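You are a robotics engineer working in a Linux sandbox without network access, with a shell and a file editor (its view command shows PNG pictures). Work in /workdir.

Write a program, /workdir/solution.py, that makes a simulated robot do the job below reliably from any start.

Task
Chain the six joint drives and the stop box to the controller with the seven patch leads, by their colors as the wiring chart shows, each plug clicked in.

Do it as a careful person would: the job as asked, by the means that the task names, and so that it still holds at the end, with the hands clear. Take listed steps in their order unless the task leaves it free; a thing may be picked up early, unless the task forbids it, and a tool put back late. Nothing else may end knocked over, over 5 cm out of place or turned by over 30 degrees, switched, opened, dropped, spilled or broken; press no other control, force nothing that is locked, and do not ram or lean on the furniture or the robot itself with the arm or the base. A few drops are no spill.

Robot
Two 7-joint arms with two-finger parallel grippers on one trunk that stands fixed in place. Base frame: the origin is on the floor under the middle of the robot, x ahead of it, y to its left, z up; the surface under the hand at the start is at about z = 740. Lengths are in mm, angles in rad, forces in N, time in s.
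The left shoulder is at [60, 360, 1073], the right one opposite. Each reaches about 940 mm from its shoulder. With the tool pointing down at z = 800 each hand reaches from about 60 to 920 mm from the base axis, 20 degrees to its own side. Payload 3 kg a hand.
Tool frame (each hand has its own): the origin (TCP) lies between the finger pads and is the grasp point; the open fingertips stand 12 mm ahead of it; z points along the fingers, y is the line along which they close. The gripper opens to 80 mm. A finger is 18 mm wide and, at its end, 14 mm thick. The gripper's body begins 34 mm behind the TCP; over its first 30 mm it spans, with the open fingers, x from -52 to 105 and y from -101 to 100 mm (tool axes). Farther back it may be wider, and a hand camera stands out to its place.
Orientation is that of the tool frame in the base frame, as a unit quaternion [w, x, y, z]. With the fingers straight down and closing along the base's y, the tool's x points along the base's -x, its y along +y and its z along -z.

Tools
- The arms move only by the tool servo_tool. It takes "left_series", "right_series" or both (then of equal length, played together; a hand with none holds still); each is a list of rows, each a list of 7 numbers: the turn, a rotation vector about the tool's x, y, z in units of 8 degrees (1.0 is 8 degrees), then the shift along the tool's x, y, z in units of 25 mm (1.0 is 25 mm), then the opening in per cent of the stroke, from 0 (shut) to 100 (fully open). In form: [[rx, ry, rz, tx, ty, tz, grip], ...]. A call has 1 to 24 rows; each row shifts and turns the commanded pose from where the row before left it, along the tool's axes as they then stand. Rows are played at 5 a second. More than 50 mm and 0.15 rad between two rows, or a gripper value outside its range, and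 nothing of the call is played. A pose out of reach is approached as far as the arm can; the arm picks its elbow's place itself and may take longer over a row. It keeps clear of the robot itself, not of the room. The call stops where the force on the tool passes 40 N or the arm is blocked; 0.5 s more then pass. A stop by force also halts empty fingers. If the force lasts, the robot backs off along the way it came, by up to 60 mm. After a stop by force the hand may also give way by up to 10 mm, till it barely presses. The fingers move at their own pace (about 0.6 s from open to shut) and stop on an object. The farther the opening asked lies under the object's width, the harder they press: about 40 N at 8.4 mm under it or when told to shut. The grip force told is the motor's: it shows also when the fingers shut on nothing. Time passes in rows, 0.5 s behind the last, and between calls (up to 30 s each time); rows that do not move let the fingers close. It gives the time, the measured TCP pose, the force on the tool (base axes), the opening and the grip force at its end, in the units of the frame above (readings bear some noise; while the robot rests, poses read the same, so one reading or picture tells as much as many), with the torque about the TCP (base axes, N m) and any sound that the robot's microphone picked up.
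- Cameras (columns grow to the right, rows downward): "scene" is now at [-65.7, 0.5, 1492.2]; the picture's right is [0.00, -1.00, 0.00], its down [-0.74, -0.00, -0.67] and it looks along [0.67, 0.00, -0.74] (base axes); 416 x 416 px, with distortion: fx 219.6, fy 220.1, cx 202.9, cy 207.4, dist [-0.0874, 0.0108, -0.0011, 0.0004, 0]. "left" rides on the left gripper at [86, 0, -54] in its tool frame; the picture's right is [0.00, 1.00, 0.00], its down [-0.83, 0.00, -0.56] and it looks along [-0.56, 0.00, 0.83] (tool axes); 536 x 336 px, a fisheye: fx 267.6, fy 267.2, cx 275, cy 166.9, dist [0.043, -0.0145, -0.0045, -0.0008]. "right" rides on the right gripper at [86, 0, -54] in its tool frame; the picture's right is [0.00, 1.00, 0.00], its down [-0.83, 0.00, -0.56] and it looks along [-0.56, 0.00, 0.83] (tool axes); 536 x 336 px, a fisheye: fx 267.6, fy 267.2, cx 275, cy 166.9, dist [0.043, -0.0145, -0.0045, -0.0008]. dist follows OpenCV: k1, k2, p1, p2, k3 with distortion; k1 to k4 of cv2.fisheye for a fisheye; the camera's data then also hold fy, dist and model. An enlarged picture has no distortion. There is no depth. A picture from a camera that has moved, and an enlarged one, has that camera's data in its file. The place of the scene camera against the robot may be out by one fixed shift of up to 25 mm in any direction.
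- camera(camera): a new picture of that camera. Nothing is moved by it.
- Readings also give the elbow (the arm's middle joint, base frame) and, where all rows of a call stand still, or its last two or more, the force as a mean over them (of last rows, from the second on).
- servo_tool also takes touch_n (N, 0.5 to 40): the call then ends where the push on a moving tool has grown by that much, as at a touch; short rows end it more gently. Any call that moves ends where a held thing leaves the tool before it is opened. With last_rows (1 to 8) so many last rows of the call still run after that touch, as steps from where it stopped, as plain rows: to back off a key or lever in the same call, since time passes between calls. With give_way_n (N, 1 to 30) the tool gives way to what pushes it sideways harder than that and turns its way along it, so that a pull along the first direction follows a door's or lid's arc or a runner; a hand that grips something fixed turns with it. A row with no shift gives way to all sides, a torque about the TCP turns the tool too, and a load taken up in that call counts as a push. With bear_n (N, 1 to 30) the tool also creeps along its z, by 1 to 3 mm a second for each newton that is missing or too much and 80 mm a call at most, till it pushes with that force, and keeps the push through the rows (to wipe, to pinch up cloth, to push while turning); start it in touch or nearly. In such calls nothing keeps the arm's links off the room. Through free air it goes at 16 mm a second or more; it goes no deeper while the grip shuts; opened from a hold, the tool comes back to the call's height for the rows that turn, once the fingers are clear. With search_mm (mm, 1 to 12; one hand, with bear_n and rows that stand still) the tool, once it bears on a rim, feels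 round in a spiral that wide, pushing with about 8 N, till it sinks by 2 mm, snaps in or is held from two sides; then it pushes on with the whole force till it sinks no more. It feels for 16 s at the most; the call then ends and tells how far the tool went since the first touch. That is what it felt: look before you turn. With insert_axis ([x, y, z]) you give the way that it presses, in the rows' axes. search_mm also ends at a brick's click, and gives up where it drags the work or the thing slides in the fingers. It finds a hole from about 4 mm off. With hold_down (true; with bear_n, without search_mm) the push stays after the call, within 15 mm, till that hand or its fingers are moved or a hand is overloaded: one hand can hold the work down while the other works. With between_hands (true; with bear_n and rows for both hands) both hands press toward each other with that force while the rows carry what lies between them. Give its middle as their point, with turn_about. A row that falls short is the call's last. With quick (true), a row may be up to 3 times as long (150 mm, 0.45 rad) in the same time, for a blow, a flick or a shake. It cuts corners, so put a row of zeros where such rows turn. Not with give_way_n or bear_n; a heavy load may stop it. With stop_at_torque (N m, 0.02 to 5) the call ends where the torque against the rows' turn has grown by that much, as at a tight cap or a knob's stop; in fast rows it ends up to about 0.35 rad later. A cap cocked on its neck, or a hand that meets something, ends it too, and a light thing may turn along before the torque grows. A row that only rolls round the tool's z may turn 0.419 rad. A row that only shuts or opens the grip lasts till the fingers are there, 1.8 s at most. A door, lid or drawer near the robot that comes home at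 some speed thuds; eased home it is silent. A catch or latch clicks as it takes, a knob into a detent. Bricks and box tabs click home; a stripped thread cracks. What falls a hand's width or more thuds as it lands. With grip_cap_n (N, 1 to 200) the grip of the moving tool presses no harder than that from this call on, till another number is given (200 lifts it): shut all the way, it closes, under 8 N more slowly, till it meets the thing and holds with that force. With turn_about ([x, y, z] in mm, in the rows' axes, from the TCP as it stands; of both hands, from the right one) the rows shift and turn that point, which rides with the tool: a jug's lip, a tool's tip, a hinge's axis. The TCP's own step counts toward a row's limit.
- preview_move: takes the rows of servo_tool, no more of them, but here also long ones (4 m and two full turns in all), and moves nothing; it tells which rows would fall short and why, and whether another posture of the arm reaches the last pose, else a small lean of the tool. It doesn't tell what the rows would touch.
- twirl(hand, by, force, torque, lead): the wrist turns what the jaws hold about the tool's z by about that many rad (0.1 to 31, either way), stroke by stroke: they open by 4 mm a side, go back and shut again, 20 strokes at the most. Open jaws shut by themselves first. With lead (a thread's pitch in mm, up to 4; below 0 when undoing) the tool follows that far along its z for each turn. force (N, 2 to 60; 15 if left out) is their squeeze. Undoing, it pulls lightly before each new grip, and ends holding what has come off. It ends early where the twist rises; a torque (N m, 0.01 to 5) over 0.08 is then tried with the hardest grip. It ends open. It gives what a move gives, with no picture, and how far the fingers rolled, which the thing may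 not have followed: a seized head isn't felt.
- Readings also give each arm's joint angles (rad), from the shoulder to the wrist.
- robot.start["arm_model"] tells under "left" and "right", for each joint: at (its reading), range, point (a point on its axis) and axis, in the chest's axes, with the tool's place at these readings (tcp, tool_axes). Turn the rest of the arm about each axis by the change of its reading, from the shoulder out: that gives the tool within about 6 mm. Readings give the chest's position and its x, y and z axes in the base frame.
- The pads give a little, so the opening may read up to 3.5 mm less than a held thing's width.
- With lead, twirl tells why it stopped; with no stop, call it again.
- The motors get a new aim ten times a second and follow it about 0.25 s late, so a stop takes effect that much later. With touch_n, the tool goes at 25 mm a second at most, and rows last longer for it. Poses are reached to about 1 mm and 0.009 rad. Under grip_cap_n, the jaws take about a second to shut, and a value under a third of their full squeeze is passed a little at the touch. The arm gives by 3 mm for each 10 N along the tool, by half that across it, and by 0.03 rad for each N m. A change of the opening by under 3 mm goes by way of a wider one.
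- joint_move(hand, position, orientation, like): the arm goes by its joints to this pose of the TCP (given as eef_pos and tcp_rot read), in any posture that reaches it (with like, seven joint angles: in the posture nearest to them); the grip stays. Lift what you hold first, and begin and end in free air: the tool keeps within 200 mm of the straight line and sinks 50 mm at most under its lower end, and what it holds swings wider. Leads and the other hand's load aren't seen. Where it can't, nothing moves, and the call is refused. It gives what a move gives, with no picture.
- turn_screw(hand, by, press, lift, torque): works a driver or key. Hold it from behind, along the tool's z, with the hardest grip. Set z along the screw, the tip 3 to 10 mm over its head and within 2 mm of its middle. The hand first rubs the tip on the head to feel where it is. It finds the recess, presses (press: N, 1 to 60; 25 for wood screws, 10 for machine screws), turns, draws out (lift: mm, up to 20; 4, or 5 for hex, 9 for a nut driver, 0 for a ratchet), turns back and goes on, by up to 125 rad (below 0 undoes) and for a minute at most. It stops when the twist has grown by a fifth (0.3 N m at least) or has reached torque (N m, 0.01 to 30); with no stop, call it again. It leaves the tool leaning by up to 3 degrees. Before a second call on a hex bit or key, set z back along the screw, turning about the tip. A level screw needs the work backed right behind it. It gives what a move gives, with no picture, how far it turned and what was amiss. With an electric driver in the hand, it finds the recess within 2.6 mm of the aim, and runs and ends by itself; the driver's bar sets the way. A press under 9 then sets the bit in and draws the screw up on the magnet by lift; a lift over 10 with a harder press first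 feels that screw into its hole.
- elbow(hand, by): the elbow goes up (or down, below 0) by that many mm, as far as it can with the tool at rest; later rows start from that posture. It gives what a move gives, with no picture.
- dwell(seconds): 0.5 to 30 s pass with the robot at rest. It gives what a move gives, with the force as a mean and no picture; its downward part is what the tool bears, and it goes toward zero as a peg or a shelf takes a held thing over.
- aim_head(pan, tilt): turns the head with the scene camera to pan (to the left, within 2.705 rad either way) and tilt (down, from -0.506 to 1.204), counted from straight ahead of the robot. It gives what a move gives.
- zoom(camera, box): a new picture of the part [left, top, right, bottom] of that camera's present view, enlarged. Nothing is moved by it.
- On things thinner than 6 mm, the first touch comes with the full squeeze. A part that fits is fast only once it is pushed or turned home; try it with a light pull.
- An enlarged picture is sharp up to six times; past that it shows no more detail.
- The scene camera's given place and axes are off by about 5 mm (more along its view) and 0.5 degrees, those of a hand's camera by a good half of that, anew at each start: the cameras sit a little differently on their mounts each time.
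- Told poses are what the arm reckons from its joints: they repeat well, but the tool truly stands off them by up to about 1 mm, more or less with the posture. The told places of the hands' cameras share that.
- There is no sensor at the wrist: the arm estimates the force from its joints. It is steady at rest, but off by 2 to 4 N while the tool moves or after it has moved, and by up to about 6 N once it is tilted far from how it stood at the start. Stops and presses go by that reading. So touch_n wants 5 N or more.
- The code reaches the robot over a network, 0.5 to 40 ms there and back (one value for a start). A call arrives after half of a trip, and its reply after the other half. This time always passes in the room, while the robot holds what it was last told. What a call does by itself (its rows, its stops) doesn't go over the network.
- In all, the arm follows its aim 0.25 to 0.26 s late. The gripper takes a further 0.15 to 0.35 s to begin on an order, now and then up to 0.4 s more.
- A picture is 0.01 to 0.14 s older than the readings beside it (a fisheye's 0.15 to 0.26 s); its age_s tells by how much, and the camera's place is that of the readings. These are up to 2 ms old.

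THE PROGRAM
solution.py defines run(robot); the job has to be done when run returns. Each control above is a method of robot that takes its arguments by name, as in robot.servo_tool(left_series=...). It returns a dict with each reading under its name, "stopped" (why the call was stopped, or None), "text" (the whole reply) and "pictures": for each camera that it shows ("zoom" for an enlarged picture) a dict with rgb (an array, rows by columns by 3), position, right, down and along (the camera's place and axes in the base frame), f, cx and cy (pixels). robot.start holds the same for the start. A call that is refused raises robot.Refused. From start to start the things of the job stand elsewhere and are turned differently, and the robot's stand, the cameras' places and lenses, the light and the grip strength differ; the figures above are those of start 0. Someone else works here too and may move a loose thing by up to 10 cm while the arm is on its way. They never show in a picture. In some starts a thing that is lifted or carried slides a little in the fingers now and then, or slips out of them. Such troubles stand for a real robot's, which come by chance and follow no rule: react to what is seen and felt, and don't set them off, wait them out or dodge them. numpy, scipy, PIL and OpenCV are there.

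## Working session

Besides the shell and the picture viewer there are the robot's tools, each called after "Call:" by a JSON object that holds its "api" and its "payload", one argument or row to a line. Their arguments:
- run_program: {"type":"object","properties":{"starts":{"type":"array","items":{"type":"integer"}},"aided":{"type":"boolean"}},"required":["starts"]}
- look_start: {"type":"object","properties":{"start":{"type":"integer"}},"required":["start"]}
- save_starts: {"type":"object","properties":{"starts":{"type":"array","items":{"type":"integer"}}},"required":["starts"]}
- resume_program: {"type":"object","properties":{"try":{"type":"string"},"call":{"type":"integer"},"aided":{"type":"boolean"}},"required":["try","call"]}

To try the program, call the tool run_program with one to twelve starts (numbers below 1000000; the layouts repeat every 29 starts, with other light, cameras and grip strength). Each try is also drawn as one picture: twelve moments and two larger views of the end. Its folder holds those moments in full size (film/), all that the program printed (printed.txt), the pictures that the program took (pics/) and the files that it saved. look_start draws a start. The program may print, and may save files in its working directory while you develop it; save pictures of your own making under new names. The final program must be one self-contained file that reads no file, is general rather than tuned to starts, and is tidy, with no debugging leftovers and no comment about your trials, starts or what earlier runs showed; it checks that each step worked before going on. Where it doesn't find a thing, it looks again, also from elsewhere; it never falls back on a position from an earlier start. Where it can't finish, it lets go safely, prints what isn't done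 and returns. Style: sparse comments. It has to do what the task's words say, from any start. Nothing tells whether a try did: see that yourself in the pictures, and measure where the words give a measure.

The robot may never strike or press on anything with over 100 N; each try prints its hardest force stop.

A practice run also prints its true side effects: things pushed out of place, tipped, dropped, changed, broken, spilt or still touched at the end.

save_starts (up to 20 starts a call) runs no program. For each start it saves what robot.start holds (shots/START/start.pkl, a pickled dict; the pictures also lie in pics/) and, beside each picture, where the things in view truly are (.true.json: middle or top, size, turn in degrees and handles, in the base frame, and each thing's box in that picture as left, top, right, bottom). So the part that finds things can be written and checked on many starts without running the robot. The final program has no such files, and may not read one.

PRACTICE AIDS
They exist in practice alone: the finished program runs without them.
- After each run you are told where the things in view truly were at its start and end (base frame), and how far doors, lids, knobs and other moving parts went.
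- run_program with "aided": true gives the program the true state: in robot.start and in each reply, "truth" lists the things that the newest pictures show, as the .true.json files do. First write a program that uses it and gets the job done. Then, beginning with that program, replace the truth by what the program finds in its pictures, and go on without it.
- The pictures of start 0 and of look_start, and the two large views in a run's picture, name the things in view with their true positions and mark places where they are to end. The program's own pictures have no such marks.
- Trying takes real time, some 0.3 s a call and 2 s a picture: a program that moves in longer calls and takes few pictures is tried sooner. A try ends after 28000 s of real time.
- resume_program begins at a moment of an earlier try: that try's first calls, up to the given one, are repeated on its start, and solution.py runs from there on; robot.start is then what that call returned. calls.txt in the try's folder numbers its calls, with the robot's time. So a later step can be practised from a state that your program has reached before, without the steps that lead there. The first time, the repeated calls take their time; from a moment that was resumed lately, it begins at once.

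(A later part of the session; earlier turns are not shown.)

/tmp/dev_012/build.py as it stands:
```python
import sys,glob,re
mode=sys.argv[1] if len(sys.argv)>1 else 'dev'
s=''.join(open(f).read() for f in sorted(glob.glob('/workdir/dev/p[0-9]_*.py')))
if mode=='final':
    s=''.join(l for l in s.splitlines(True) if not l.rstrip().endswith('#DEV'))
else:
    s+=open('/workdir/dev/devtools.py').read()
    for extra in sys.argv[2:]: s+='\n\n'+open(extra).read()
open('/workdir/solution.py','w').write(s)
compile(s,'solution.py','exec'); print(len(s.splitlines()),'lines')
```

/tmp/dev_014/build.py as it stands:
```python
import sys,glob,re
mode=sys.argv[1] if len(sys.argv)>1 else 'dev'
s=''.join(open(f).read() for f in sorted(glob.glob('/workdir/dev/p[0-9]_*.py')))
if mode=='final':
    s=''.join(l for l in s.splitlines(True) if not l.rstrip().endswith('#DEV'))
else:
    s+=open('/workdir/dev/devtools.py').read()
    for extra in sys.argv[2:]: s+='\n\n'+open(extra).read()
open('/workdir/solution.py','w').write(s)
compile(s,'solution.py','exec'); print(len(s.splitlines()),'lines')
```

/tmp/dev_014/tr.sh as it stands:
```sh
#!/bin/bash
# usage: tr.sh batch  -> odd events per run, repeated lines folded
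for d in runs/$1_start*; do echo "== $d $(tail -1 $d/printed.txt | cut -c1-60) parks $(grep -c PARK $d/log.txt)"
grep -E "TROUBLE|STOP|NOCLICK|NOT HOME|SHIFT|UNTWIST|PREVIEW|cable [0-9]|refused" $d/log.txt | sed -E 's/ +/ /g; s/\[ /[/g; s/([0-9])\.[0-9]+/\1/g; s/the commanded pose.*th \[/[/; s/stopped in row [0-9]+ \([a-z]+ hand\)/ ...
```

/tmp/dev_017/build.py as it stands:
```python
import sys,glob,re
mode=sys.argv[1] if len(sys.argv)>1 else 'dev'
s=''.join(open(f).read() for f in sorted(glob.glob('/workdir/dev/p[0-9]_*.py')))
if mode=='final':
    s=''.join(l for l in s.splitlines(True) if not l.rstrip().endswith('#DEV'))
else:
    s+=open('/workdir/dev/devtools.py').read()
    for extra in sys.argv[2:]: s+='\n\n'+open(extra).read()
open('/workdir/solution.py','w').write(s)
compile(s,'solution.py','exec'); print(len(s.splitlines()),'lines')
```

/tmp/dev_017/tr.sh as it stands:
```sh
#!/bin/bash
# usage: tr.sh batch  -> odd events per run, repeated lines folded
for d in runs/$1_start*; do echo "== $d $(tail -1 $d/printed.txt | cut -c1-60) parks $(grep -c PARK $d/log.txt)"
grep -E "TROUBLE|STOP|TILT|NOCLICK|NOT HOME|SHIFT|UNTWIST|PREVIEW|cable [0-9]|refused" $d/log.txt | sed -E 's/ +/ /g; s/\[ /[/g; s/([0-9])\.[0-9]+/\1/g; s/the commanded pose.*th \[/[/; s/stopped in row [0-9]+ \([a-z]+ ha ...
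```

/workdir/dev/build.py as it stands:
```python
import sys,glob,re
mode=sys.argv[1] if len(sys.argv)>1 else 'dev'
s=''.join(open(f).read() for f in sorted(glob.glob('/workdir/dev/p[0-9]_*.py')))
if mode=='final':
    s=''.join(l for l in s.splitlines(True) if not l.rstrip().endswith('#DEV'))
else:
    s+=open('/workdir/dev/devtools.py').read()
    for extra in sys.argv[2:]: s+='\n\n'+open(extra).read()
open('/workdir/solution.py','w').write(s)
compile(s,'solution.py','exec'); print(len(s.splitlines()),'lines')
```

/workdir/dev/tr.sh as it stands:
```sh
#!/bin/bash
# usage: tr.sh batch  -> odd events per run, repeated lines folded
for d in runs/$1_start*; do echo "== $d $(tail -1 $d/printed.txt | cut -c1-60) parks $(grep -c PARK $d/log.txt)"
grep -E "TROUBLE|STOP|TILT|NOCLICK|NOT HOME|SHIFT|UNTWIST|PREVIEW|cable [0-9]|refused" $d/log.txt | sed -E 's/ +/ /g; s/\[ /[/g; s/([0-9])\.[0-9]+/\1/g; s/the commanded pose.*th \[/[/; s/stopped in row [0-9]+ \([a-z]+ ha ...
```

Call:
{"api": "run_program", "payload": {
  "starts": [0,1,3,5],
  "aided": true
}}

```text
start 0: the program ran to its end; ended at 658 s after 372 calls; force stops 0; side effects: none; picture: runs/021_start0/film.png
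truly, at the start (base frame, mm): red patch lead middle [573.0, 53.0, 743.0]; red plug middle [644.0, 70.0, 747.0], turned -97.0 degrees; red plug middle [638.0, 20.0, 747.0], turned -97.0 degrees; blue patch lead middle [584.0, 254.0, 743.0]; blue plug middle [652.0, 282.0, 747.0], turned -87.0 degrees; blue plug middle [655.0, 232.0, 747.0], turned -87.0 degrees; blue patch lead middle [596.0, -54.0, 743.0]; blue plug middle [664.0, -26.0, 747.0], turned -87.0 degrees; blue plug middle [666.0, -76.0, 747.0], turned -87.0 degrees; blue patch lead middle [650.0, -264.0, 743.0]; blue plug middle [724.0, -267.0, 747.0], turned -112.0 degrees; blue plug middle [705.0, -313.0, 747.0], turned -112.0 degrees; yellow patch lead middle [660.0, 354.0, 743.0]; yellow plug middle [714.0, 405.0, 747.0], turned -66.0 degrees; yellow plug middle [734.0, 359.0, 747.0], turned -66.0 degrees; yellow patch lead middle [663.0, 84.0, 745.0]
truly, at the end (base frame, mm): red patch lead middle [573.0, 53.0, 743.0]; red plug middle [644.0, 70.0, 747.0], turned -97.0 degrees; red plug middle [638.0, 20.0, 747.0], turned -97.0 degrees; blue patch lead middle [584.0, 254.0, 743.0]; blue plug middle [652.0, 282.0, 747.0], turned -87.0 degrees; blue plug middle [655.0, 232.0, 747.0], turned -87.0 degrees; blue patch lead middle [596.0, -54.0, 743.0]; blue plug middle [664.0, -26.0, 747.0], turned -87.0 degrees; blue plug middle [666.0, -76.0, 747.0], turned -87.0 degrees; blue patch lead middle [650.0, -264.0, 743.0]; blue plug middle [724.0, -267.0, 747.0], turned -112.0 degrees; blue plug middle [705.0, -313.0, 747.0], turned -112.0 degrees; yellow patch lead middle [660.0, 354.0, 743.0]; yellow plug middle [714.0, 405.0, 747.0], turned -66.0 degrees; yellow plug middle [734.0, 359.0, 747.0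], turned -66.0 degrees; yellow patch lead middle [663.0, 84.0, 745.0]

start 1: the program ran to its end; ended at 612 s after 354 calls; force stops 0; side effects: none; picture: runs/021_start1/film.png
truly, at the start (base frame, mm): red patch lead middle [638.0, 10.0, 743.0]; red plug middle [707.0, 36.0, 747.0], turned -89.0 degrees; red plug middle [707.0, -14.0, 747.0], turned -89.0 degrees; blue patch lead middle [581.0, 234.0, 744.0]; blue plug middle [655.0, 231.0, 747.0], turned -112.0 degrees; blue plug middle [636.0, 185.0, 747.0], turned -112.0 degrees; blue patch lead middle [687.0, -146.0, 743.0]; blue plug middle [756.0, -121.0, 747.0], turned -90.0 degrees; blue plug middle [757.0, -171.0, 747.0], turned -90.0 degrees; blue patch lead middle [663.0, -281.0, 743.0]; blue plug middle [735.0, -266.0, 747.0], turned -98.0 degrees; blue plug middle [728.0, -316.0, 747.0], turned -98.0 degrees; yellow patch lead middle [651.0, 232.0, 743.0]; yellow plug middle [706.0, 282.0, 747.0], turned -68.0 degrees; yellow plug middle [724.0, 235.0, 747.0], turned -68.0 degrees; yellow patch lead middle [675.0, 146.0, 743.0]
truly, at the end (base frame, mm): red patch lead middle [638.0, 10.0, 743.0]; red plug middle [707.0, 36.0, 747.0], turned -89.0 degrees; red plug middle [707.0, -14.0, 747.0], turned -89.0 degrees; blue patch lead middle [581.0, 234.0, 744.0]; blue plug middle [655.0, 231.0, 747.0], turned -112.0 degrees; blue plug middle [636.0, 185.0, 747.0], turned -112.0 degrees; blue patch lead middle [687.0, -146.0, 743.0]; blue plug middle [756.0, -121.0, 747.0], turned -90.0 degrees; blue plug middle [757.0, -171.0, 747.0], turned -90.0 degrees; blue patch lead middle [663.0, -281.0, 743.0]; blue plug middle [735.0, -266.0, 747.0], turned -98.0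 degrees; blue plug middle [728.0, -316.0, 747.0], turned -98.0 degrees; yellow patch lead middle [651.0, 232.0, 743.0]; yellow plug middle [706.0, 282.0, 747.0], turned -68.0 degrees; yellow plug middle [724.0, 235.0, 747.0], turned -68.0 degrees; yellow patch lead middle [675.0, 146.0, 743.0]

start 3: the program ran to its end; ended at 593 s after 352 calls; force stops 0; side effects: none; picture: runs/021_start3/film.png
truly, at the start (base frame, mm): red patch lead middle [629.0, -150.0, 743.0]; red plug middle [693.0, -135.0, 747.0], turned -84.0 degrees; red plug middle [698.0, -185.0, 747.0], turned -84.0 degrees; blue patch lead middle [633.0, -6.0, 743.0]; blue plug middle [704.0, 11.0, 747.0], turned -96.0 degrees; blue plug middle [699.0, -39.0, 747.0], turned -96.0 degrees; blue patch lead middle [523.0, -206.0, 743.0]; blue plug middle [590.0, -174.0, 747.0], turned -85.0 degrees; blue plug middle [595.0, -224.0, 747.0], turned -85.0 degrees; blue patch lead middle [569.0, -376.0, 743.0]; blue plug middle [641.0, -362.0, 747.0], turned -98.0 degrees; blue plug middle [633.0, -411.0, 747.0], turned -98.0 degrees; yellow patch lead middle [543.0, 199.0, 743.0]; yellow plug middle [606.0, 237.0, 747.0], turned -79.0 degrees; yellow plug middle [616.0, 188.0, 747.0], turned -79.0 degrees; yellow patch lead middle [633.0, 85.0, 743.0]
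truly, at the end (base frame, mm): red patch lead middle [629.0, -150.0, 743.0]; red plug middle [693.0, -135.0, 747.0], turned -84.0 degrees; red plug middle [698.0, -185.0, 747.0], turned -84.0 degrees; blue patch lead middle [633.0, -6.0, 743.0]; blue plug middle [704.0, 11.0, 747.0], turned -96.0 degrees; blue plug middle [699.0, -39.0, 747.0], turned -96.0 degrees; blue patch lead middle [523.0, -206.0, 743.0]; blue plug middle [590.0, -174.0, 747.0], turned -85.0 degrees; blue plug middle [595.0, -224.0, 747.0], turned -85.0 degrees; blue patch lead middle [569.0, -376.0, 743.0]; blue plug middle [641.0, -362.0, 747.0], turned -98.0 degrees; blue plug middle [633.0, -411.0, 747.0], turned -98.0 degrees; yellow patch lead middle [543.0, 199.0, 743.0]; yellow plug middle [606.0, 237.0, 747.0], turned -79.0 degrees; yellow plug middle [616.0, 188.0, 747.0], turned -79.0 degrees; yellow patch lead middle [633.0, 85.0, 743.0]

start 5: the program ran to its end; ended at 641 s after 362 calls; force stops 0; side effects: none; picture: runs/021_start5/film.png
truly, at the start (base frame, mm): red patch lead middle [590.0, -96.0, 743.0]; red plug middle [662.0, -78.0, 747.0], turned -96.0 degrees; red plug middle [656.0, -128.0, 747.0], turned -96.0 degrees; blue patch lead middle [677.0, 130.0, 743.0]; blue plug middle [750.0, 139.0, 747.0], turned -103.0 degrees; blue plug middle [739.0, 90.0, 747.0], turned -102.0 degrees; blue patch lead middle [590.0, -196.0, 743.0]; blue plug middle [661.0, -174.0, 747.0], turned -93.0 degrees; blue plug middle [658.0, -224.0, 747.0], turned -93.0 degrees; blue patch lead middle [661.0, -382.0, 743.0]; blue plug middle [731.0, -406.0, 747.0], turned -128.0 degrees; blue plug middle [699.0, -445.0, 747.0], turned -128.0 degrees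; yellow patch lead middle [577.0, 220.0, 743.0]; yellow plug middle [651.0, 214.0, 747.0], turned -115.0 degrees; yellow plug middle [629.0, 169.0, 747.0], turned -114.0 degrees; yellow patch lead middle [597.0, 14.0, 743.0]
truly, at the end (base frame, mm): red patch lead middle [590.0, -96.0, 743.0]; red plug middle [662.0, -78.0, 747.0], turned -96.0 degrees; red plug middle [656.0, -128.0, 747.0], turned -96.0 degrees; blue patch lead middle [677.0, 130.0, 743.0]; blue plug middle [750.0, 139.0, 747.0], turned -103.0 degrees; blue plug middle [739.0, 90.0, 747.0], turned -102.0 degrees; blue patch lead middle [590.0, -196.0, 743.0]; blue plug middle [661.0, -174.0, 747.0], turned -93.0 degrees; blue plug middle [658.0, -224.0, 747.0], turned -93.0 degrees; blue patch lead middle [661.0, -382.0, 743.0]; blue plug middle [731.0, -406.0, 747.0], turned -128.0 degrees; blue plug middle [699.0, -445.0, 747.0], turned -128.0 degrees; yellow patch lead middle [577.0, 220.0, 743.0]; yellow plug middle [651.0, 214.0, 747.0], turned -115.0 degrees; yellow plug middle [629.0, 169.0, 747.0], turned -114.0 degrees; yellow patch lead middle [597.0, 14.0, 743.0]
```

```bash
cd /workdir; cat runs/021_*/flip.txt > /tmp/f.txt; wc -l < /tmp/f.txt; for k in ins any NOGRIP FLIP FAIL SHORT; do echo -n "$k $(grep -c $k /tmp/f.txt); "; done; echo; grep -E "NOGRIP|FLIP|FAIL|SHORT" /tmp/f.txt | head -30; grep -hE "refused|STOP" runs/021_*/log.txt | cut -c10-90 | sort | uniq -c
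```

```text
160
ins 95; any 65; NOGRIP 0; FLIP 0; FAIL 0; SHORT 0; 
```

```bash
cd /workdir; python3 dev/build.py dev; rm -rf /tmp/dev_022; cp -r dev /tmp/dev_022
```

```text
1439 lines
```

Call:
{"api": "run_program", "payload": {
  "starts": [311,313,315,316,318,326,343,346,341,335,333,325]
}}

```text
start 311: the program ran to its end; ended at 557 s after 376 calls; force stops 0; side effects: none; picture: runs/022_start311/film.png
truly, at the start (base frame, mm): red patch lead middle [562.0, 44.0, 743.0]; red plug middle [624.0, 84.0, 747.0], turned -77.0 degrees; red plug middle [635.0, 35.0, 747.0], turned -77.0 degrees; blue patch lead middle [579.0, 281.0, 743.0]; blue plug middle [652.0, 271.0, 747.0], turned -117.0 degrees; blue plug middle [629.0, 227.0, 747.0], turned -117.0 degrees; blue patch lead middle [628.0, -30.0, 743.0]; blue plug middle [701.0, -36.0, 747.0], turned -114.0 degrees; blue plug middle [681.0, -82.0, 747.0], turned -114.0 degrees; blue patch lead middle [671.0, -205.0, 743.0]; blue plug middle [746.0, -188.0, 747.0], turned -108.0 degrees; blue plug middle [731.0, -235.0, 747.0], turned -108.0 degrees; yellow patch lead middle [592.0, 417.0, 743.0]; yellow plug middle [666.0, 417.0, 747.0], turned -110.0 degrees; yellow plug middle [649.0, 370.0, 747.0], turned -110.0 degrees; yellow patch lead middle [666.0, 142.0, 743.0]
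truly, at the end (base frame, mm): red patch lead middle [711.0, 328.0, 787.0]; red plug middle [780.0, 362.0, 792.0], turned -89.0 degrees; red plug middle [780.0, 295.0, 792.0], turned -90.0 degrees; blue patch lead middle [711.0, 133.0, 787.0]; blue plug middle [780.0, 156.0, 792.0], turned -90.0 degrees; blue plug middle [780.0, 110.0, 792.0], turned -90.0 degrees; blue patch lead middle [711.0, 223.0, 787.0]; blue plug middle [780.0, 249.0, 792.0], turned -90.0 degrees; blue plug middle [780.0, 196.0, 792.0], turned -91.0 degrees; blue patch lead middle [713.0, 33.0, 788.0]; blue plug middle [780.0, 70.0, 792.0], turned -90.0 degrees; blue plug middle [780.0, 24.0, 792.0], turned -90.0 degrees; yellow patch lead middle [710.0, -125.0, 788.0]; yellow plug middle [780.0, -102.0, 792.0], turned -90.0 degrees; yellow plug middle [780.0, -148.0, 793.0], turned -90.0 degrees; yellow patch lead middle [710.0, -211.0, 788.0]
All seven leads are clicked in.

start 313: the program ran to its end; ended at 578 s after 394 calls; force stops 0; side effects: none; picture: runs/022_start313/film.png
truly, at the start (base frame, mm): red patch lead middle [625.0, -6.0, 743.0]; red plug middle [697.0, 12.0, 747.0], turned -96.0 degrees; red plug middle [691.0, -38.0, 747.0], turned -96.0 degrees; blue patch lead middle [524.0, 192.0, 743.0]; blue plug middle [593.0, 216.0, 747.0], turned -91.0 degrees; blue plug middle [593.0, 166.0, 747.0], turned -91.0 degrees; blue patch lead middle [608.0, -111.0, 743.0]; blue plug middle [676.0, -82.0, 747.0], turned -87.0 degrees; blue plug middle [678.0, -132.0, 747.0], turned -87.0 degrees; blue patch lead middle [496.0, -308.0, 743.0]; blue plug middle [565.0, -283.0, 747.0], turned -90.0 degrees; blue plug middle [565.0, -333.0, 747.0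], turned -90.0 degrees; yellow patch lead middle [623.0, 275.0, 743.0]; yellow plug middle [697.0, 282.0, 747.0], turned -105.0 degrees; yellow plug middle [684.0, 234.0, 747.0], turned -105.0 degrees; yellow patch lead middle [613.0, 149.0, 745.0]
truly, at the end (base frame, mm): red patch lead middle [661.0, 278.0, 787.0]; red plug middle [730.0, 312.0, 792.0], turned -89.0 degrees; red plug middle [730.0, 245.0, 792.0], turned -90.0 degrees; blue patch lead middle [661.0, 83.0, 788.0]; blue plug middle [730.0, 106.0, 792.0], turned -89.0 degrees; blue plug middle [730.0, 60.0, 793.0], turned -90.0 degrees; blue patch lead middle [661.0, 173.0, 788.0]; blue plug middle [730.0, 199.0, 792.0], turned -89.0 degrees; blue plug middle [730.0, 147.0, 793.0], turned -90.0 degrees; blue patch lead middle [660.0, -3.0, 788.0]; blue plug middle [730.0, 20.0, 792.0], turned -90.0 degrees; blue plug middle [730.0, -26.0, 793.0], turned -89.0 degrees; yellow patch lead middle [660.0, -175.0, 788.0]; yellow plug middle [730.0, -152.0, 792.0], turned -90.0 degrees; yellow plug middle [730.0, -198.0, 793.0], turned -90.0 degrees; yellow patch lead middle [670.0, -284.0, 790.0]
All seven leads are clicked in.

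start 315: the program ran to its end; ended at 554 s after 376 calls; force stops 0; side effects: none; picture: runs/022_start315/film.png
truly, at the start (base frame, mm): red patch lead middle [563.0, -160.0, 743.0]; red plug middle [634.0, -139.0, 747.0], turned -93.0 degrees; red plug middle [631.0, -189.0, 747.0], turned -93.0 degrees; blue patch lead middle [503.0, 48.0, 743.0]; blue plug middle [568.0, 82.0, 747.0], turned -81.0 degrees; blue plug middle [575.0, 34.0, 747.0], turned -81.0 degrees; blue patch lead middle [510.0, -254.0, 743.0]; blue plug middle [583.0, -239.0, 747.0], turned -98.0 degrees; blue plug middle [576.0, -288.0, 747.0], turned -98.0 degrees; blue patch lead middle [563.0, -506.0, 743.0]; blue plug middle [624.0, -464.0, 747.0], turned -75.0 degrees; blue plug middle [637.0, -512.0, 747.0], turned -75.0 degrees; yellow patch lead middle [582.0, 109.0, 743.0]; yellow plug middle [631.0, 149.0, 747.0], turned -54.0 degrees; yellow plug middle [660.0, 108.0, 747.0], turned -54.0 degrees; yellow patch lead middle [536.0, -14.0, 743.0]
truly, at the end (base frame, mm): red patch lead middle [661.0, 128.0, 787.0]; red plug middle [730.0, 162.0, 792.0], turned -90.0 degrees; red plug middle [730.0, 95.0, 793.0], turned -90.0 degrees; blue patch lead middle [661.0, -153.0, 788.0]; blue plug middle [730.0, -130.0, 792.0], turned -90.0 degrees; blue plug middle [730.0, -176.0, 793.0], turned -90.0 degrees; blue patch lead middle [661.0, 24.0, 788.0]; blue plug middle [730.0, 49.0, 792.0], turned -90.0 degrees; blue plug middle [730.0, -3.0, 793.0], turned -90.0 degrees; blue patch lead middle [661.0, -67.0, 788.0]; blue plug middle [730.0, -44.0, 792.0], turned -89.0 degrees; blue plug middle [730.0, -90.0, 793.0], turned -90.0 degrees; yellow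 patch lead middle [667.0, -304.0, 788.0]; yellow plug middle [730.0, -302.0, 792.0], turned -90.0 degrees; yellow plug middle [730.0, -348.0, 793.0], turned -90.0 degrees; yellow patch lead middle [660.0, -411.0, 788.0]
All seven leads are clicked in.

start 316: the program ran to its end; ended at 659 s after 451 calls; force stops 0; side effects: none; picture: runs/022_start316/film.png
truly, at the start (base frame, mm): red patch lead middle [581.0, -55.0, 743.0]; red plug middle [648.0, -24.0, 747.0], turned -85.0 degrees; red plug middle [652.0, -74.0, 747.0], turned -85.0 degrees; blue patch lead middle [563.0, 171.0, 743.0]; blue plug middle [636.0, 167.0, 747.0], turned -113.0 degrees; blue plug middle [617.0, 121.0, 747.0], turned -113.0 degrees; blue patch lead middle [592.0, -138.0, 743.0]; blue plug middle [663.0, -119.0, 747.0], turned -95.0 degrees; blue plug middle [659.0, -168.0, 747.0], turned -95.0 degrees; blue patch lead middle [628.0, -343.0, 743.0]; blue plug middle [701.0, -335.0, 747.0], turned -104.0 degrees; blue plug middle [689.0, -384.0, 747.0], turned -104.0 degrees; yellow patch lead middle [578.0, 287.0, 743.0]; yellow plug middle [652.0, 291.0, 747.0], turned -107.0 degrees; yellow plug middle [637.0, 243.0, 747.0], turned -107.0 degrees; yellow patch lead middle [685.0, 6.0, 743.0]
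truly, at the end (base frame, mm): red patch lead middle [711.0, 228.0, 787.0]; red plug middle [780.0, 262.0, 792.0], turned -90.0 degrees; red plug middle [780.0, 195.0, 792.0], turned -90.0 degrees; blue patch lead middle [710.0, -53.0, 788.0]; blue plug middle [780.0, -30.0, 792.0], turned -89.0 degrees; blue plug middle [780.0, -76.0, 793.0], turned -90.0 degrees; blue patch lead middle [711.0, 123.0, 787.0]; blue plug middle [780.0, 149.0, 792.0], turned -90.0 degrees; blue plug middle [780.0, 96.0, 793.0], turned -90.0 degrees; blue patch lead middle [710.0, 33.0, 788.0]; blue plug middle [780.0, 56.0, 792.0], turned -89.0 degrees; blue plug middle [780.0, 10.0, 793.0], turned -90.0 degrees; yellow patch lead middle [710.0, -311.0, 788.0]; yellow plug middle [780.0, -288.0, 792.0], turned -90.0 degrees; yellow plug middle [780.0, -334.0, 793.0], turned -90.0 degrees; yellow patch lead middle [711.0, -217.0, 788.0]
All seven leads are clicked in.

start 318: the program ran to its end; ended at 545 s after 372 calls; force stops 0; side effects: none; picture: runs/022_start318/film.png
truly, at the start (base frame, mm): red patch lead middle [579.0, -122.0, 743.0]; red plug middle [653.0, -114.0, 747.0], turned -104.0 degrees; red plug middle [641.0, -162.0, 747.0], turned -104.0 degrees; blue patch lead middle [547.0, 20.0, 743.0]; blue plug middle [596.0, 75.0, 747.0], turned -62.0 degrees; blue plug middle [620.0, 31.0, 747.0], turned -61.0 degrees; blue patch lead middle [604.0, -216.0, 743.0]; blue plug middle [675.0, -235.0, 747.0], turned -125.0 degrees; blue plug middle [647.0, -276.0, 747.0], turned -125.0 degrees; blue patch lead middle [565.0, -424.0, 743.0]; blue plug middle [638.0, -411.0, 747.0], turned -100.0 degrees; blue plug middle [630.0, -460.0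, 747.0], turned -99.0 degrees; yellow patch lead middle [676.0, 191.0, 743.0]; yellow plug middle [745.0, 218.0, 747.0], turned -89.0 degrees; yellow plug middle [746.0, 168.0, 747.0], turned -88.0 degrees; yellow patch lead middle [663.0, 80.0, 743.0]
truly, at the end (base frame, mm): red patch lead middle [711.0, 128.0, 787.0]; red plug middle [780.0, 162.0, 792.0], turned -90.0 degrees; red plug middle [780.0, 95.0, 793.0], turned -90.0 degrees; blue patch lead middle [711.0, -66.0, 788.0]; blue plug middle [780.0, -44.0, 792.0], turned -90.0 degrees; blue plug middle [780.0, -90.0, 792.0], turned -90.0 degrees; blue patch lead middle [711.0, 23.0, 788.0]; blue plug middle [780.0, 49.0, 792.0], turned -89.0 degrees; blue plug middle [780.0, -3.0, 793.0], turned -90.0 degrees; blue patch lead middle [710.0, -152.0, 788.0]; blue plug middle [780.0, -130.0, 792.0], turned -90.0 degrees; blue plug middle [780.0, -176.0, 793.0], turned -90.0 degrees; yellow patch lead middle [710.0, -411.0, 788.0]; yellow plug middle [780.0, -388.0, 792.0], turned -90.0 degrees; yellow plug middle [780.0, -434.0, 793.0], turned -90.0 degrees; yellow patch lead middle [710.0, -326.0, 788.0]
All seven leads are clicked in.

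start 326: the program ran to its end; ended at 620 s after 413 calls; force stops 0; side effects: none; picture: runs/022_start326/film.png
truly, at the start (base frame, mm): red patch lead middle [677.0, -222.0, 743.0]; red plug middle [733.0, -175.0, 747.0], turned -70.0 degrees; red plug middle [750.0, -222.0, 747.0], turned -70.0 degrees; blue patch lead middle [584.0, 61.0, 743.0]; blue plug middle [652.0, 89.0, 747.0], turned -87.0 degrees; blue plug middle [655.0, 39.0, 747.0], turned -87.0 degrees; blue patch lead middle [602.0, -235.0, 743.0]; blue plug middle [674.0, -217.0, 747.0], turned -95.0 degrees; blue plug middle [669.0, -266.0, 747.0], turned -95.0 degrees; blue patch lead middle [668.0, -500.0, 743.0]; blue plug middle [724.0, -453.0, 747.0], turned -70.0 degrees; blue plug middle [742.0, -500.0, 747.0], turned -70.0 degrees; yellow patch lead middle [694.0, 70.0, 744.0]; yellow plug middle [741.0, 66.0, 747.0], turned -89.0 degrees; yellow plug middle [742.0, 16.0, 747.0], turned -89.0 degrees; yellow patch lead middle [616.0, -127.0, 743.0]
truly, at the end (base frame, mm): red patch lead middle [711.0, 129.0, 787.0]; red plug middle [780.0, 162.0, 792.0], turned -90.0 degrees; red plug middle [780.0, 95.0, 792.0], turned -90.0 degrees; blue patch lead middle [711.0, 23.0, 787.0]; blue plug middle [780.0, 49.0, 792.0], turned -90.0 degrees; blue plug middle [780.0, -4.0, 793.0], turned -90.0 degrees; blue patch lead middle [710.0, -152.0, 788.0]; blue plug middle [780.0, -130.0, 792.0], turned -90.0 degrees; blue plug middle [780.0, -175.0, 793.0], turned -90.0 degrees; blue patch lead middle [710.0, -66.0, 788.0]; blue plug middle [780.0, -44.0, 792.0], turned -90.0 degrees; blue plug middle [780.0, -89.0, 793.0], turned -90.0 degrees; yellow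 patch lead middle [733.0, -382.0, 791.0]; yellow plug middle [780.0, -388.0, 792.0], turned -90.0 degrees; yellow plug middle [780.0, -434.0, 792.0], turned -89.0 degrees; yellow patch lead middle [711.0, -325.0, 784.0]
All seven leads are clicked in.

start 343: the program ran to its end; ended at 715 s after 468 calls; force stops 0; side effects: none; picture: runs/022_start343/film.png
truly, at the start (base frame, mm): red patch lead middle [522.0, 17.0, 743.0]; red plug middle [576.0, 63.0, 747.0], turned -70.0 degrees; red plug middle [594.0, 28.0, 747.0], turned -63.0 degrees; blue patch lead middle [615.0, 240.0, 743.0]; blue plug middle [684.0, 266.0, 747.0], turned -89.0 degrees; blue plug middle [685.0, 216.0, 747.0], turned -89.0 degrees; blue patch lead middle [624.0, -117.0, 743.0]; blue plug middle [672.0, -62.0, 747.0], turned -61.0 degrees; blue plug middle [697.0, -105.0, 747.0], turned -61.0 degrees; blue patch lead middle [568.0, -297.0, 763.0]; blue plug middle [631.0, -327.0, 754.0], turned 156.0 degrees; blue plug middle [619.0, -340.0, 749.0], turned -35.0 degrees; yellow patch lead middle [519.0, 320.0, 743.0]; yellow plug middle [581.0, 360.0, 747.0], turned -78.0 degrees; yellow plug middle [592.0, 311.0, 747.0], turned -78.0 degrees; yellow patch lead middle [582.0, 116.0, 743.0]
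truly, at the end (base frame, mm): red patch lead middle [661.0, 329.0, 788.0]; red plug middle [730.0, 362.0, 792.0], turned -90.0 degrees; red plug middle [730.0, 295.0, 792.0], turned -90.0 degrees; blue patch lead middle [660.0, 134.0, 787.0]; blue plug middle [730.0, 156.0, 792.0], turned -90.0 degrees; blue plug middle [730.0, 110.0, 793.0], turned -90.0 degrees; blue patch lead middle [660.0, 223.0, 788.0]; blue plug middle [730.0, 249.0, 792.0], turned -90.0 degrees; blue plug middle [730.0, 196.0, 793.0], turned -90.0 degrees; blue patch lead middle [661.0, 47.0, 787.0]; blue plug middle [730.0, 70.0, 792.0], turned -90.0 degrees; blue plug middle [730.0, 24.0, 792.0], turned -90.0 degrees; yellow patch lead middle [660.0, -211.0, 786.0]; yellow plug middle [730.0, -188.0, 792.0], turned -90.0 degrees; yellow plug middle [730.0, -234.0, 792.0], turned -90.0 degrees; yellow patch lead middle [660.0, -126.0, 788.0]
All seven leads are clicked in.

start 346: the program ran to its end; ended at 572 s after 372 calls; force stops 0; side effects: none; picture: runs/022_start346/film.png
truly, at the start (base frame, mm): red patch lead middle [622.0, 76.0, 743.0]; red plug middle [694.0, 102.0, 747.0], turned -97.0 degrees; red plug middle [688.0, 53.0, 747.0], turned -97.0 degrees; blue patch lead middle [524.0, 268.0, 743.0]; blue plug middle [596.0, 282.0, 747.0], turned -99.0 degrees; blue plug middle [589.0, 233.0, 747.0], turned -99.0 degrees; blue patch lead middle [513.0, -50.0, 743.0]; blue plug middle [579.0, -16.0, 747.0], turned -82.0 degrees; blue plug middle [585.0, -65.0, 747.0], turned -82.0 degrees; blue patch lead middle [577.0, -214.0, 745.0]; blue plug middle [647.0, -229.0, 748.0], turned -122.0 degrees; blue plug middle [626.0, -268.0, 747.0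], turned -118.0 degrees; yellow patch lead middle [526.0, 391.0, 743.0]; yellow plug middle [600.0, 384.0, 747.0], turned -116.0 degrees; yellow plug middle [578.0, 339.0, 747.0], turned -116.0 degrees; yellow patch lead middle [549.0, 140.0, 743.0]
truly, at the end (base frame, mm): red patch lead middle [662.0, 322.0, 788.0]; red plug middle [730.0, 362.0, 792.0], turned -90.0 degrees; red plug middle [730.0, 296.0, 793.0], turned -90.0 degrees; blue patch lead middle [660.0, 47.0, 788.0]; blue plug middle [730.0, 70.0, 792.0], turned -90.0 degrees; blue plug middle [730.0, 24.0, 793.0], turned -90.0 degrees; blue patch lead middle [660.0, 223.0, 788.0]; blue plug middle [730.0, 249.0, 792.0], turned -90.0 degrees; blue plug middle [730.0, 196.0, 793.0], turned -90.0 degrees; blue patch lead middle [661.0, 134.0, 787.0]; blue plug middle [730.0, 156.0, 792.0], turned -90.0 degrees; blue plug middle [730.0, 110.0, 793.0], turned -90.0 degrees; yellow patch lead middle [660.0, -125.0, 788.0]; yellow plug middle [730.0, -102.0, 792.0], turned -90.0 degrees; yellow plug middle [730.0, -148.0, 793.0], turned -90.0 degrees; yellow patch lead middle [660.0, -211.0, 788.0]
All seven leads are clicked in.

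start 341: the program ran to its end; ended at 557 s after 375 calls; force stops 0; side effects: none; picture: runs/022_start341/film.png
truly, at the start (base frame, mm): red patch lead middle [673.0, 13.0, 743.0]; red plug middle [741.0, 40.0, 747.0], turned -88.0 degrees; red plug middle [742.0, -10.0, 747.0], turned -88.0 degrees; blue patch lead middle [549.0, 224.0, 743.0]; blue plug middle [616.0, 216.0, 747.0], turned -117.0 degrees; blue plug middle [613.0, 189.0, 747.0], turned -101.0 degrees; blue patch lead middle [561.0, -119.0, 743.0]; blue plug middle [619.0, -74.0, 747.0], turned -72.0 degrees; blue plug middle [635.0, -122.0, 747.0], turned -72.0 degrees; blue patch lead middle [582.0, -270.0, 743.0]; blue plug middle [654.0, -287.0, 747.0], turned -123.0 degrees; blue plug middle [627.0, -329.0, 747.0], turned -122.0 degrees; yellow patch lead middle [563.0, 293.0, 743.0]; yellow plug middle [626.0, 336.0, 747.0], turned -74.0 degrees; yellow plug middle [634.0, 289.0, 747.0], turned -72.0 degrees; yellow patch lead middle [668.0, 155.0, 743.0]
truly, at the end (base frame, mm): red patch lead middle [711.0, 279.0, 786.0]; red plug middle [780.0, 312.0, 792.0], turned -90.0 degrees; red plug middle [780.0, 246.0, 792.0], turned -90.0 degrees; blue patch lead middle [711.0, -2.0, 787.0]; blue plug middle [780.0, 20.0, 792.0], turned -90.0 degrees; blue plug middle [780.0, -26.0, 793.0], turned -90.0 degrees; blue patch lead middle [711.0, 173.0, 787.0]; blue plug middle [780.0, 199.0, 792.0], turned -90.0 degrees; blue plug middle [780.0, 146.0, 792.0], turned -90.0 degrees; blue patch lead middle [711.0, 83.0, 787.0]; blue plug middle [780.0, 106.0, 792.0], turned -90.0 degrees; blue plug middle [780.0, 60.0, 792.0], turned -90.0 degrees; yellow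 patch lead middle [710.0, -176.0, 788.0]; yellow plug middle [780.0, -152.0, 792.0], turned -89.0 degrees; yellow plug middle [780.0, -198.0, 793.0], turned -90.0 degrees; yellow patch lead middle [710.0, -262.0, 788.0]
All seven leads are clicked in.

start 335: the program ran to its end; ended at 514 s after 354 calls; force stops 0; side effects: none; picture: runs/022_start335/film.png
truly, at the start (base frame, mm): red patch lead middle [610.0, -13.0, 743.0]; red plug middle [672.0, 27.0, 747.0], turned -77.0 degrees; red plug middle [683.0, -22.0, 747.0], turned -77.0 degrees; blue patch lead middle [496.0, 229.0, 743.0]; blue plug middle [570.0, 231.0, 747.0], turned -108.0 degrees; blue plug middle [554.0, 183.0, 747.0], turned -108.0 degrees; blue patch lead middle [508.0, -107.0, 743.0]; blue plug middle [580.0, -90.0, 747.0], turned -96.0 degrees; blue plug middle [575.0, -140.0, 747.0], turned -96.0 degrees; blue patch lead middle [557.0, -307.0, 743.0]; blue plug middle [619.0, -267.0, 747.0], turned -77.0 degrees; blue plug middle [630.0, -316.0, 747.0], turned -77.0 degrees; yellow patch lead middle [556.0, 318.0, 743.0]; yellow plug middle [617.0, 360.0, 747.0], turned -75.0 degrees; yellow plug middle [630.0, 312.0, 747.0], turned -75.0 degrees; yellow patch lead middle [601.0, 103.0, 743.0]
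truly, at the end (base frame, mm): red patch lead middle [661.0, 278.0, 788.0]; red plug middle [730.0, 312.0, 792.0], turned -90.0 degrees; red plug middle [730.0, 245.0, 793.0], turned -90.0 degrees; blue patch lead middle [661.0, -3.0, 787.0]; blue plug middle [730.0, 20.0, 792.0], turned -90.0 degrees; blue plug middle [730.0, -26.0, 793.0], turned -90.0 degrees; blue patch lead middle [660.0, 173.0, 788.0]; blue plug middle [730.0, 199.0, 792.0], turned -89.0 degrees; blue plug middle [730.0, 146.0, 793.0], turned -90.0 degrees; blue patch lead middle [660.0, 84.0, 788.0]; blue plug middle [730.0, 106.0, 792.0], turned -90.0 degrees; blue plug middle [730.0, 61.0, 793.0], turned -90.0 degrees; yellow patch lead middle [660.0, -175.0, 787.0]; yellow plug middle [730.0, -152.0, 792.0], turned -90.0 degrees; yellow plug middle [730.0, -198.0, 793.0], turned -90.0 degrees; yellow patch lead middle [660.0, -261.0, 787.0]
All seven leads are clicked in.

start 333: the program ran to its end; ended at 572 s after 372 calls; force stops 0; side effects: none; picture: runs/022_start333/film.png
truly, at the start (base frame, mm): red patch lead middle [628.0, -193.0, 743.0]; red plug middle [692.0, -177.0, 747.0], turned -84.0 degrees; red plug middle [697.0, -227.0, 747.0], turned -84.0 degrees; blue patch lead middle [493.0, 36.0, 743.0]; blue plug middle [565.0, 52.0, 747.0], turned -97.0 degrees; blue plug middle [559.0, 2.0, 747.0], turned -97.0 degrees; blue patch lead middle [542.0, -280.0, 743.0]; blue plug middle [587.0, -223.0, 747.0], turned -58.0 degrees; blue plug middle [614.0, -265.0, 747.0], turned -58.0 degrees; blue patch lead middle [513.0, -412.0, 743.0]; blue plug middle [585.0, -425.0, 747.0], turned -120.0 degrees; blue plug middle [560.0, -468.0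, 747.0], turned -120.0 degrees; yellow patch lead middle [575.0, 212.0, 743.0]; yellow plug middle [650.0, 211.0, 747.0], turned -111.0 degrees; yellow plug middle [632.0, 164.0, 747.0], turned -111.0 degrees; yellow patch lead middle [599.0, -9.0, 744.0]
truly, at the end (base frame, mm): red patch lead middle [664.0, 142.0, 788.0]; red plug middle [730.0, 162.0, 792.0], turned -90.0 degrees; red plug middle [730.0, 95.0, 792.0], turned -90.0 degrees; blue patch lead middle [660.0, -66.0, 788.0]; blue plug middle [730.0, -44.0, 792.0], turned -90.0 degrees; blue plug middle [730.0, -90.0, 793.0], turned -90.0 degrees; blue patch lead middle [660.0, -153.0, 788.0]; blue plug middle [730.0, -130.0, 792.0], turned -90.0 degrees; blue plug middle [730.0, -176.0, 793.0], turned -90.0 degrees; blue patch lead middle [661.0, 23.0, 787.0]; blue plug middle [730.0, 49.0, 792.0], turned -90.0 degrees; blue plug middle [730.0, -3.0, 793.0], turned -90.0 degrees; yellow patch lead middle [660.0, -325.0, 788.0]; yellow plug middle [730.0, -302.0, 792.0], turned -90.0 degrees; yellow plug middle [730.0, -348.0, 793.0], turned -90.0 degrees; yellow patch lead middle [673.0, -437.0, 789.0]
All seven leads are clicked in.

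start 325: the program ran to its end; ended at 580 s after 394 calls; force stops 0; side effects: none; picture: runs/022_start325/film.png
truly, at the start (base frame, mm): red patch lead middle [647.0, -122.0, 752.0]; red plug middle [707.0, -81.0, 747.0], turned -75.0 degrees; red plug middle [719.0, -130.0, 747.0], turned -75.0 degrees; blue patch lead middle [676.0, 63.0, 743.0]; blue plug middle [743.0, 93.0, 747.0], turned -85.0 degrees; blue plug middle [747.0, 43.0, 747.0], turned -85.0 degrees; blue patch lead middle [678.0, -259.0, 743.0]; blue plug middle [747.0, -232.0, 747.0], turned -89.0 degrees; blue plug middle [748.0, -282.0, 747.0], turned -89.0 degrees; blue patch lead middle [647.0, -390.0, 743.0]; blue plug middle [721.0, -391.0, 747.0], turned -110.0 degrees; blue plug middle [704.0, -438.0, 747.0], turned -110.0 degrees; yellow patch lead middle [666.0, 165.0, 743.0]; yellow plug middle [731.0, 201.0, 747.0], turned -81.0 degrees; yellow plug middle [739.0, 152.0, 747.0], turned -81.0 degrees; yellow patch lead middle [547.0, -85.0, 743.0]
truly, at the end (base frame, mm): red patch lead middle [711.0, 180.0, 795.0]; red plug middle [780.0, 212.0, 792.0], turned -90.0 degrees; red plug middle [780.0, 146.0, 793.0], turned -90.0 degrees; blue patch lead middle [710.0, 73.0, 788.0]; blue plug middle [780.0, 99.0, 792.0], turned -90.0 degrees; blue plug middle [780.0, 46.0, 793.0], turned -90.0 degrees; blue patch lead middle [711.0, -103.0, 788.0]; blue plug middle [780.0, -80.0, 792.0], turned -90.0 degrees; blue plug middle [780.0, -126.0, 793.0], turned -90.0 degrees; blue patch lead middle [710.0, -16.0, 788.0]; blue plug middle [780.0, 6.0, 792.0], turned -90.0 degrees; blue plug middle [780.0, -40.0, 793.0], turned -90.0 degrees; yellow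 patch lead middle [710.0, -189.0, 788.0]; yellow plug middle [780.0, -165.0, 792.0], turned -90.0 degrees; yellow plug middle [780.0, -212.0, 793.0], turned -90.0 degrees; yellow patch lead middle [710.0, -275.0, 787.0]
All seven leads are clicked in.
```

```bash
cd /workdir; N=14 W=120 dev/tr.sh 022 | grep -v "TILT [0-3]"; ls runs/022_start343/pics | tail -8 | tr '\n' ' '; cat > dev/ends.py <<'E'
import sys,glob
from PIL import Image, ImageDraw
ds=sorted(glob.glob(f'/workdir/runs/{sys.argv[1]}_start*'))
W,H=160,120
out=Image.new('RGB',(W*8,H*((len(ds)+1)//2)))
for i,d in enumerate(ds):
    fs=sorted(glob.glob(d+'/pics/*.png'))[-4:][::-1]
    for k,f in enumerate(fs):
        im=Image.open(f).convert('RGB'); w,h=im.size
        im=im.crop((0,h//8,w,h*7//8)).resize((W-4*(k==3),H-2),Image.LANCZOS)
        if k==0: ImageDraw.Draw(im).text((2,H-14),d.split('_')[-1],fill=(255,255,255))
        out.paste(im,((i%2*4+k)*W,i//2*H))
out.save('/tmp/a.png')
E
python3 dev/ends.py 022
```

```text
== runs/022_start311 All seven leads are clicked in. parks 3
== runs/022_start313 All seven leads are clicked in. parks 4
== runs/022_start315 All seven leads are clicked in. parks 3
[81] left STOP : the force on the tool changed by as much as was asked; [434 2. 765] [0 -0 3] w 15 
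[522] held [2 0. 15] lean 48 room 10 TILT 4
== runs/022_start316 All seven leads are clicked in. parks 4
[103] left STOP : the held thing left the tool; the commanded pose is now the measured one [636 -24 914. ] [-1 0 1. ] w 
[103] TROUBLE the left hand did not arrive (: the held thing left the tool; the commanded pose is now the measured one)
[483] right STOP : the held thing left the tool; the commanded pose is now the measured one [501 257 886] [-0 -0 2] w 0 
[483] TROUBLE the right hand did not arrive (: the held thing left the tool; the commanded pose is now the measured one)
[597] right STOP : the held thing left the tool; the commanded pose is now the measured one [733 -333 804] [-0 -0 0] w 0
[597] TROUBLE the right hand did not arrive (: the held thing left the tool; the commanded pose is now the measured one)
== runs/022_start318 All seven leads are clicked in. parks 3
== runs/022_start325 All seven leads are clicked in. parks 4
== runs/022_start326 All seven leads are clicked in. parks 5
[55] PARK blue right [-170 -376 -45. ] 171 cable 14
[109] left STOP : the force on the tool changed by as much as was asked; [508 -49 767] [0 0 3] w 15 
== runs/022_start333 All seven leads are clicked in. parks 3
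== runs/022_start335 All seven leads are clicked in. parks 2
== runs/022_start341 All seven leads are clicked in. parks 3
[275] PARK blue left [-231 -113 -45. ] 175 cable 14
== runs/022_start343 All seven leads are clicked in. parks 6
[345] PARK blue right [-162 -671 -45. ] 149 cable 14
[378] PARK blue left [-231 -429 -45. ] 8 cable 14
[558] TROUBLE the plug sits badly in the fingers
== runs/022_start346 All seven leads are clicked in. parks 3
[134] held [-2 0 13] lean 48 room 5 TILT 4
504_zoom.json 504_zoom.png 506_zoom.json 506_zoom.png 513_zoom.json 513_zoom.png 515_zoom.json 515_zoom.png 
```

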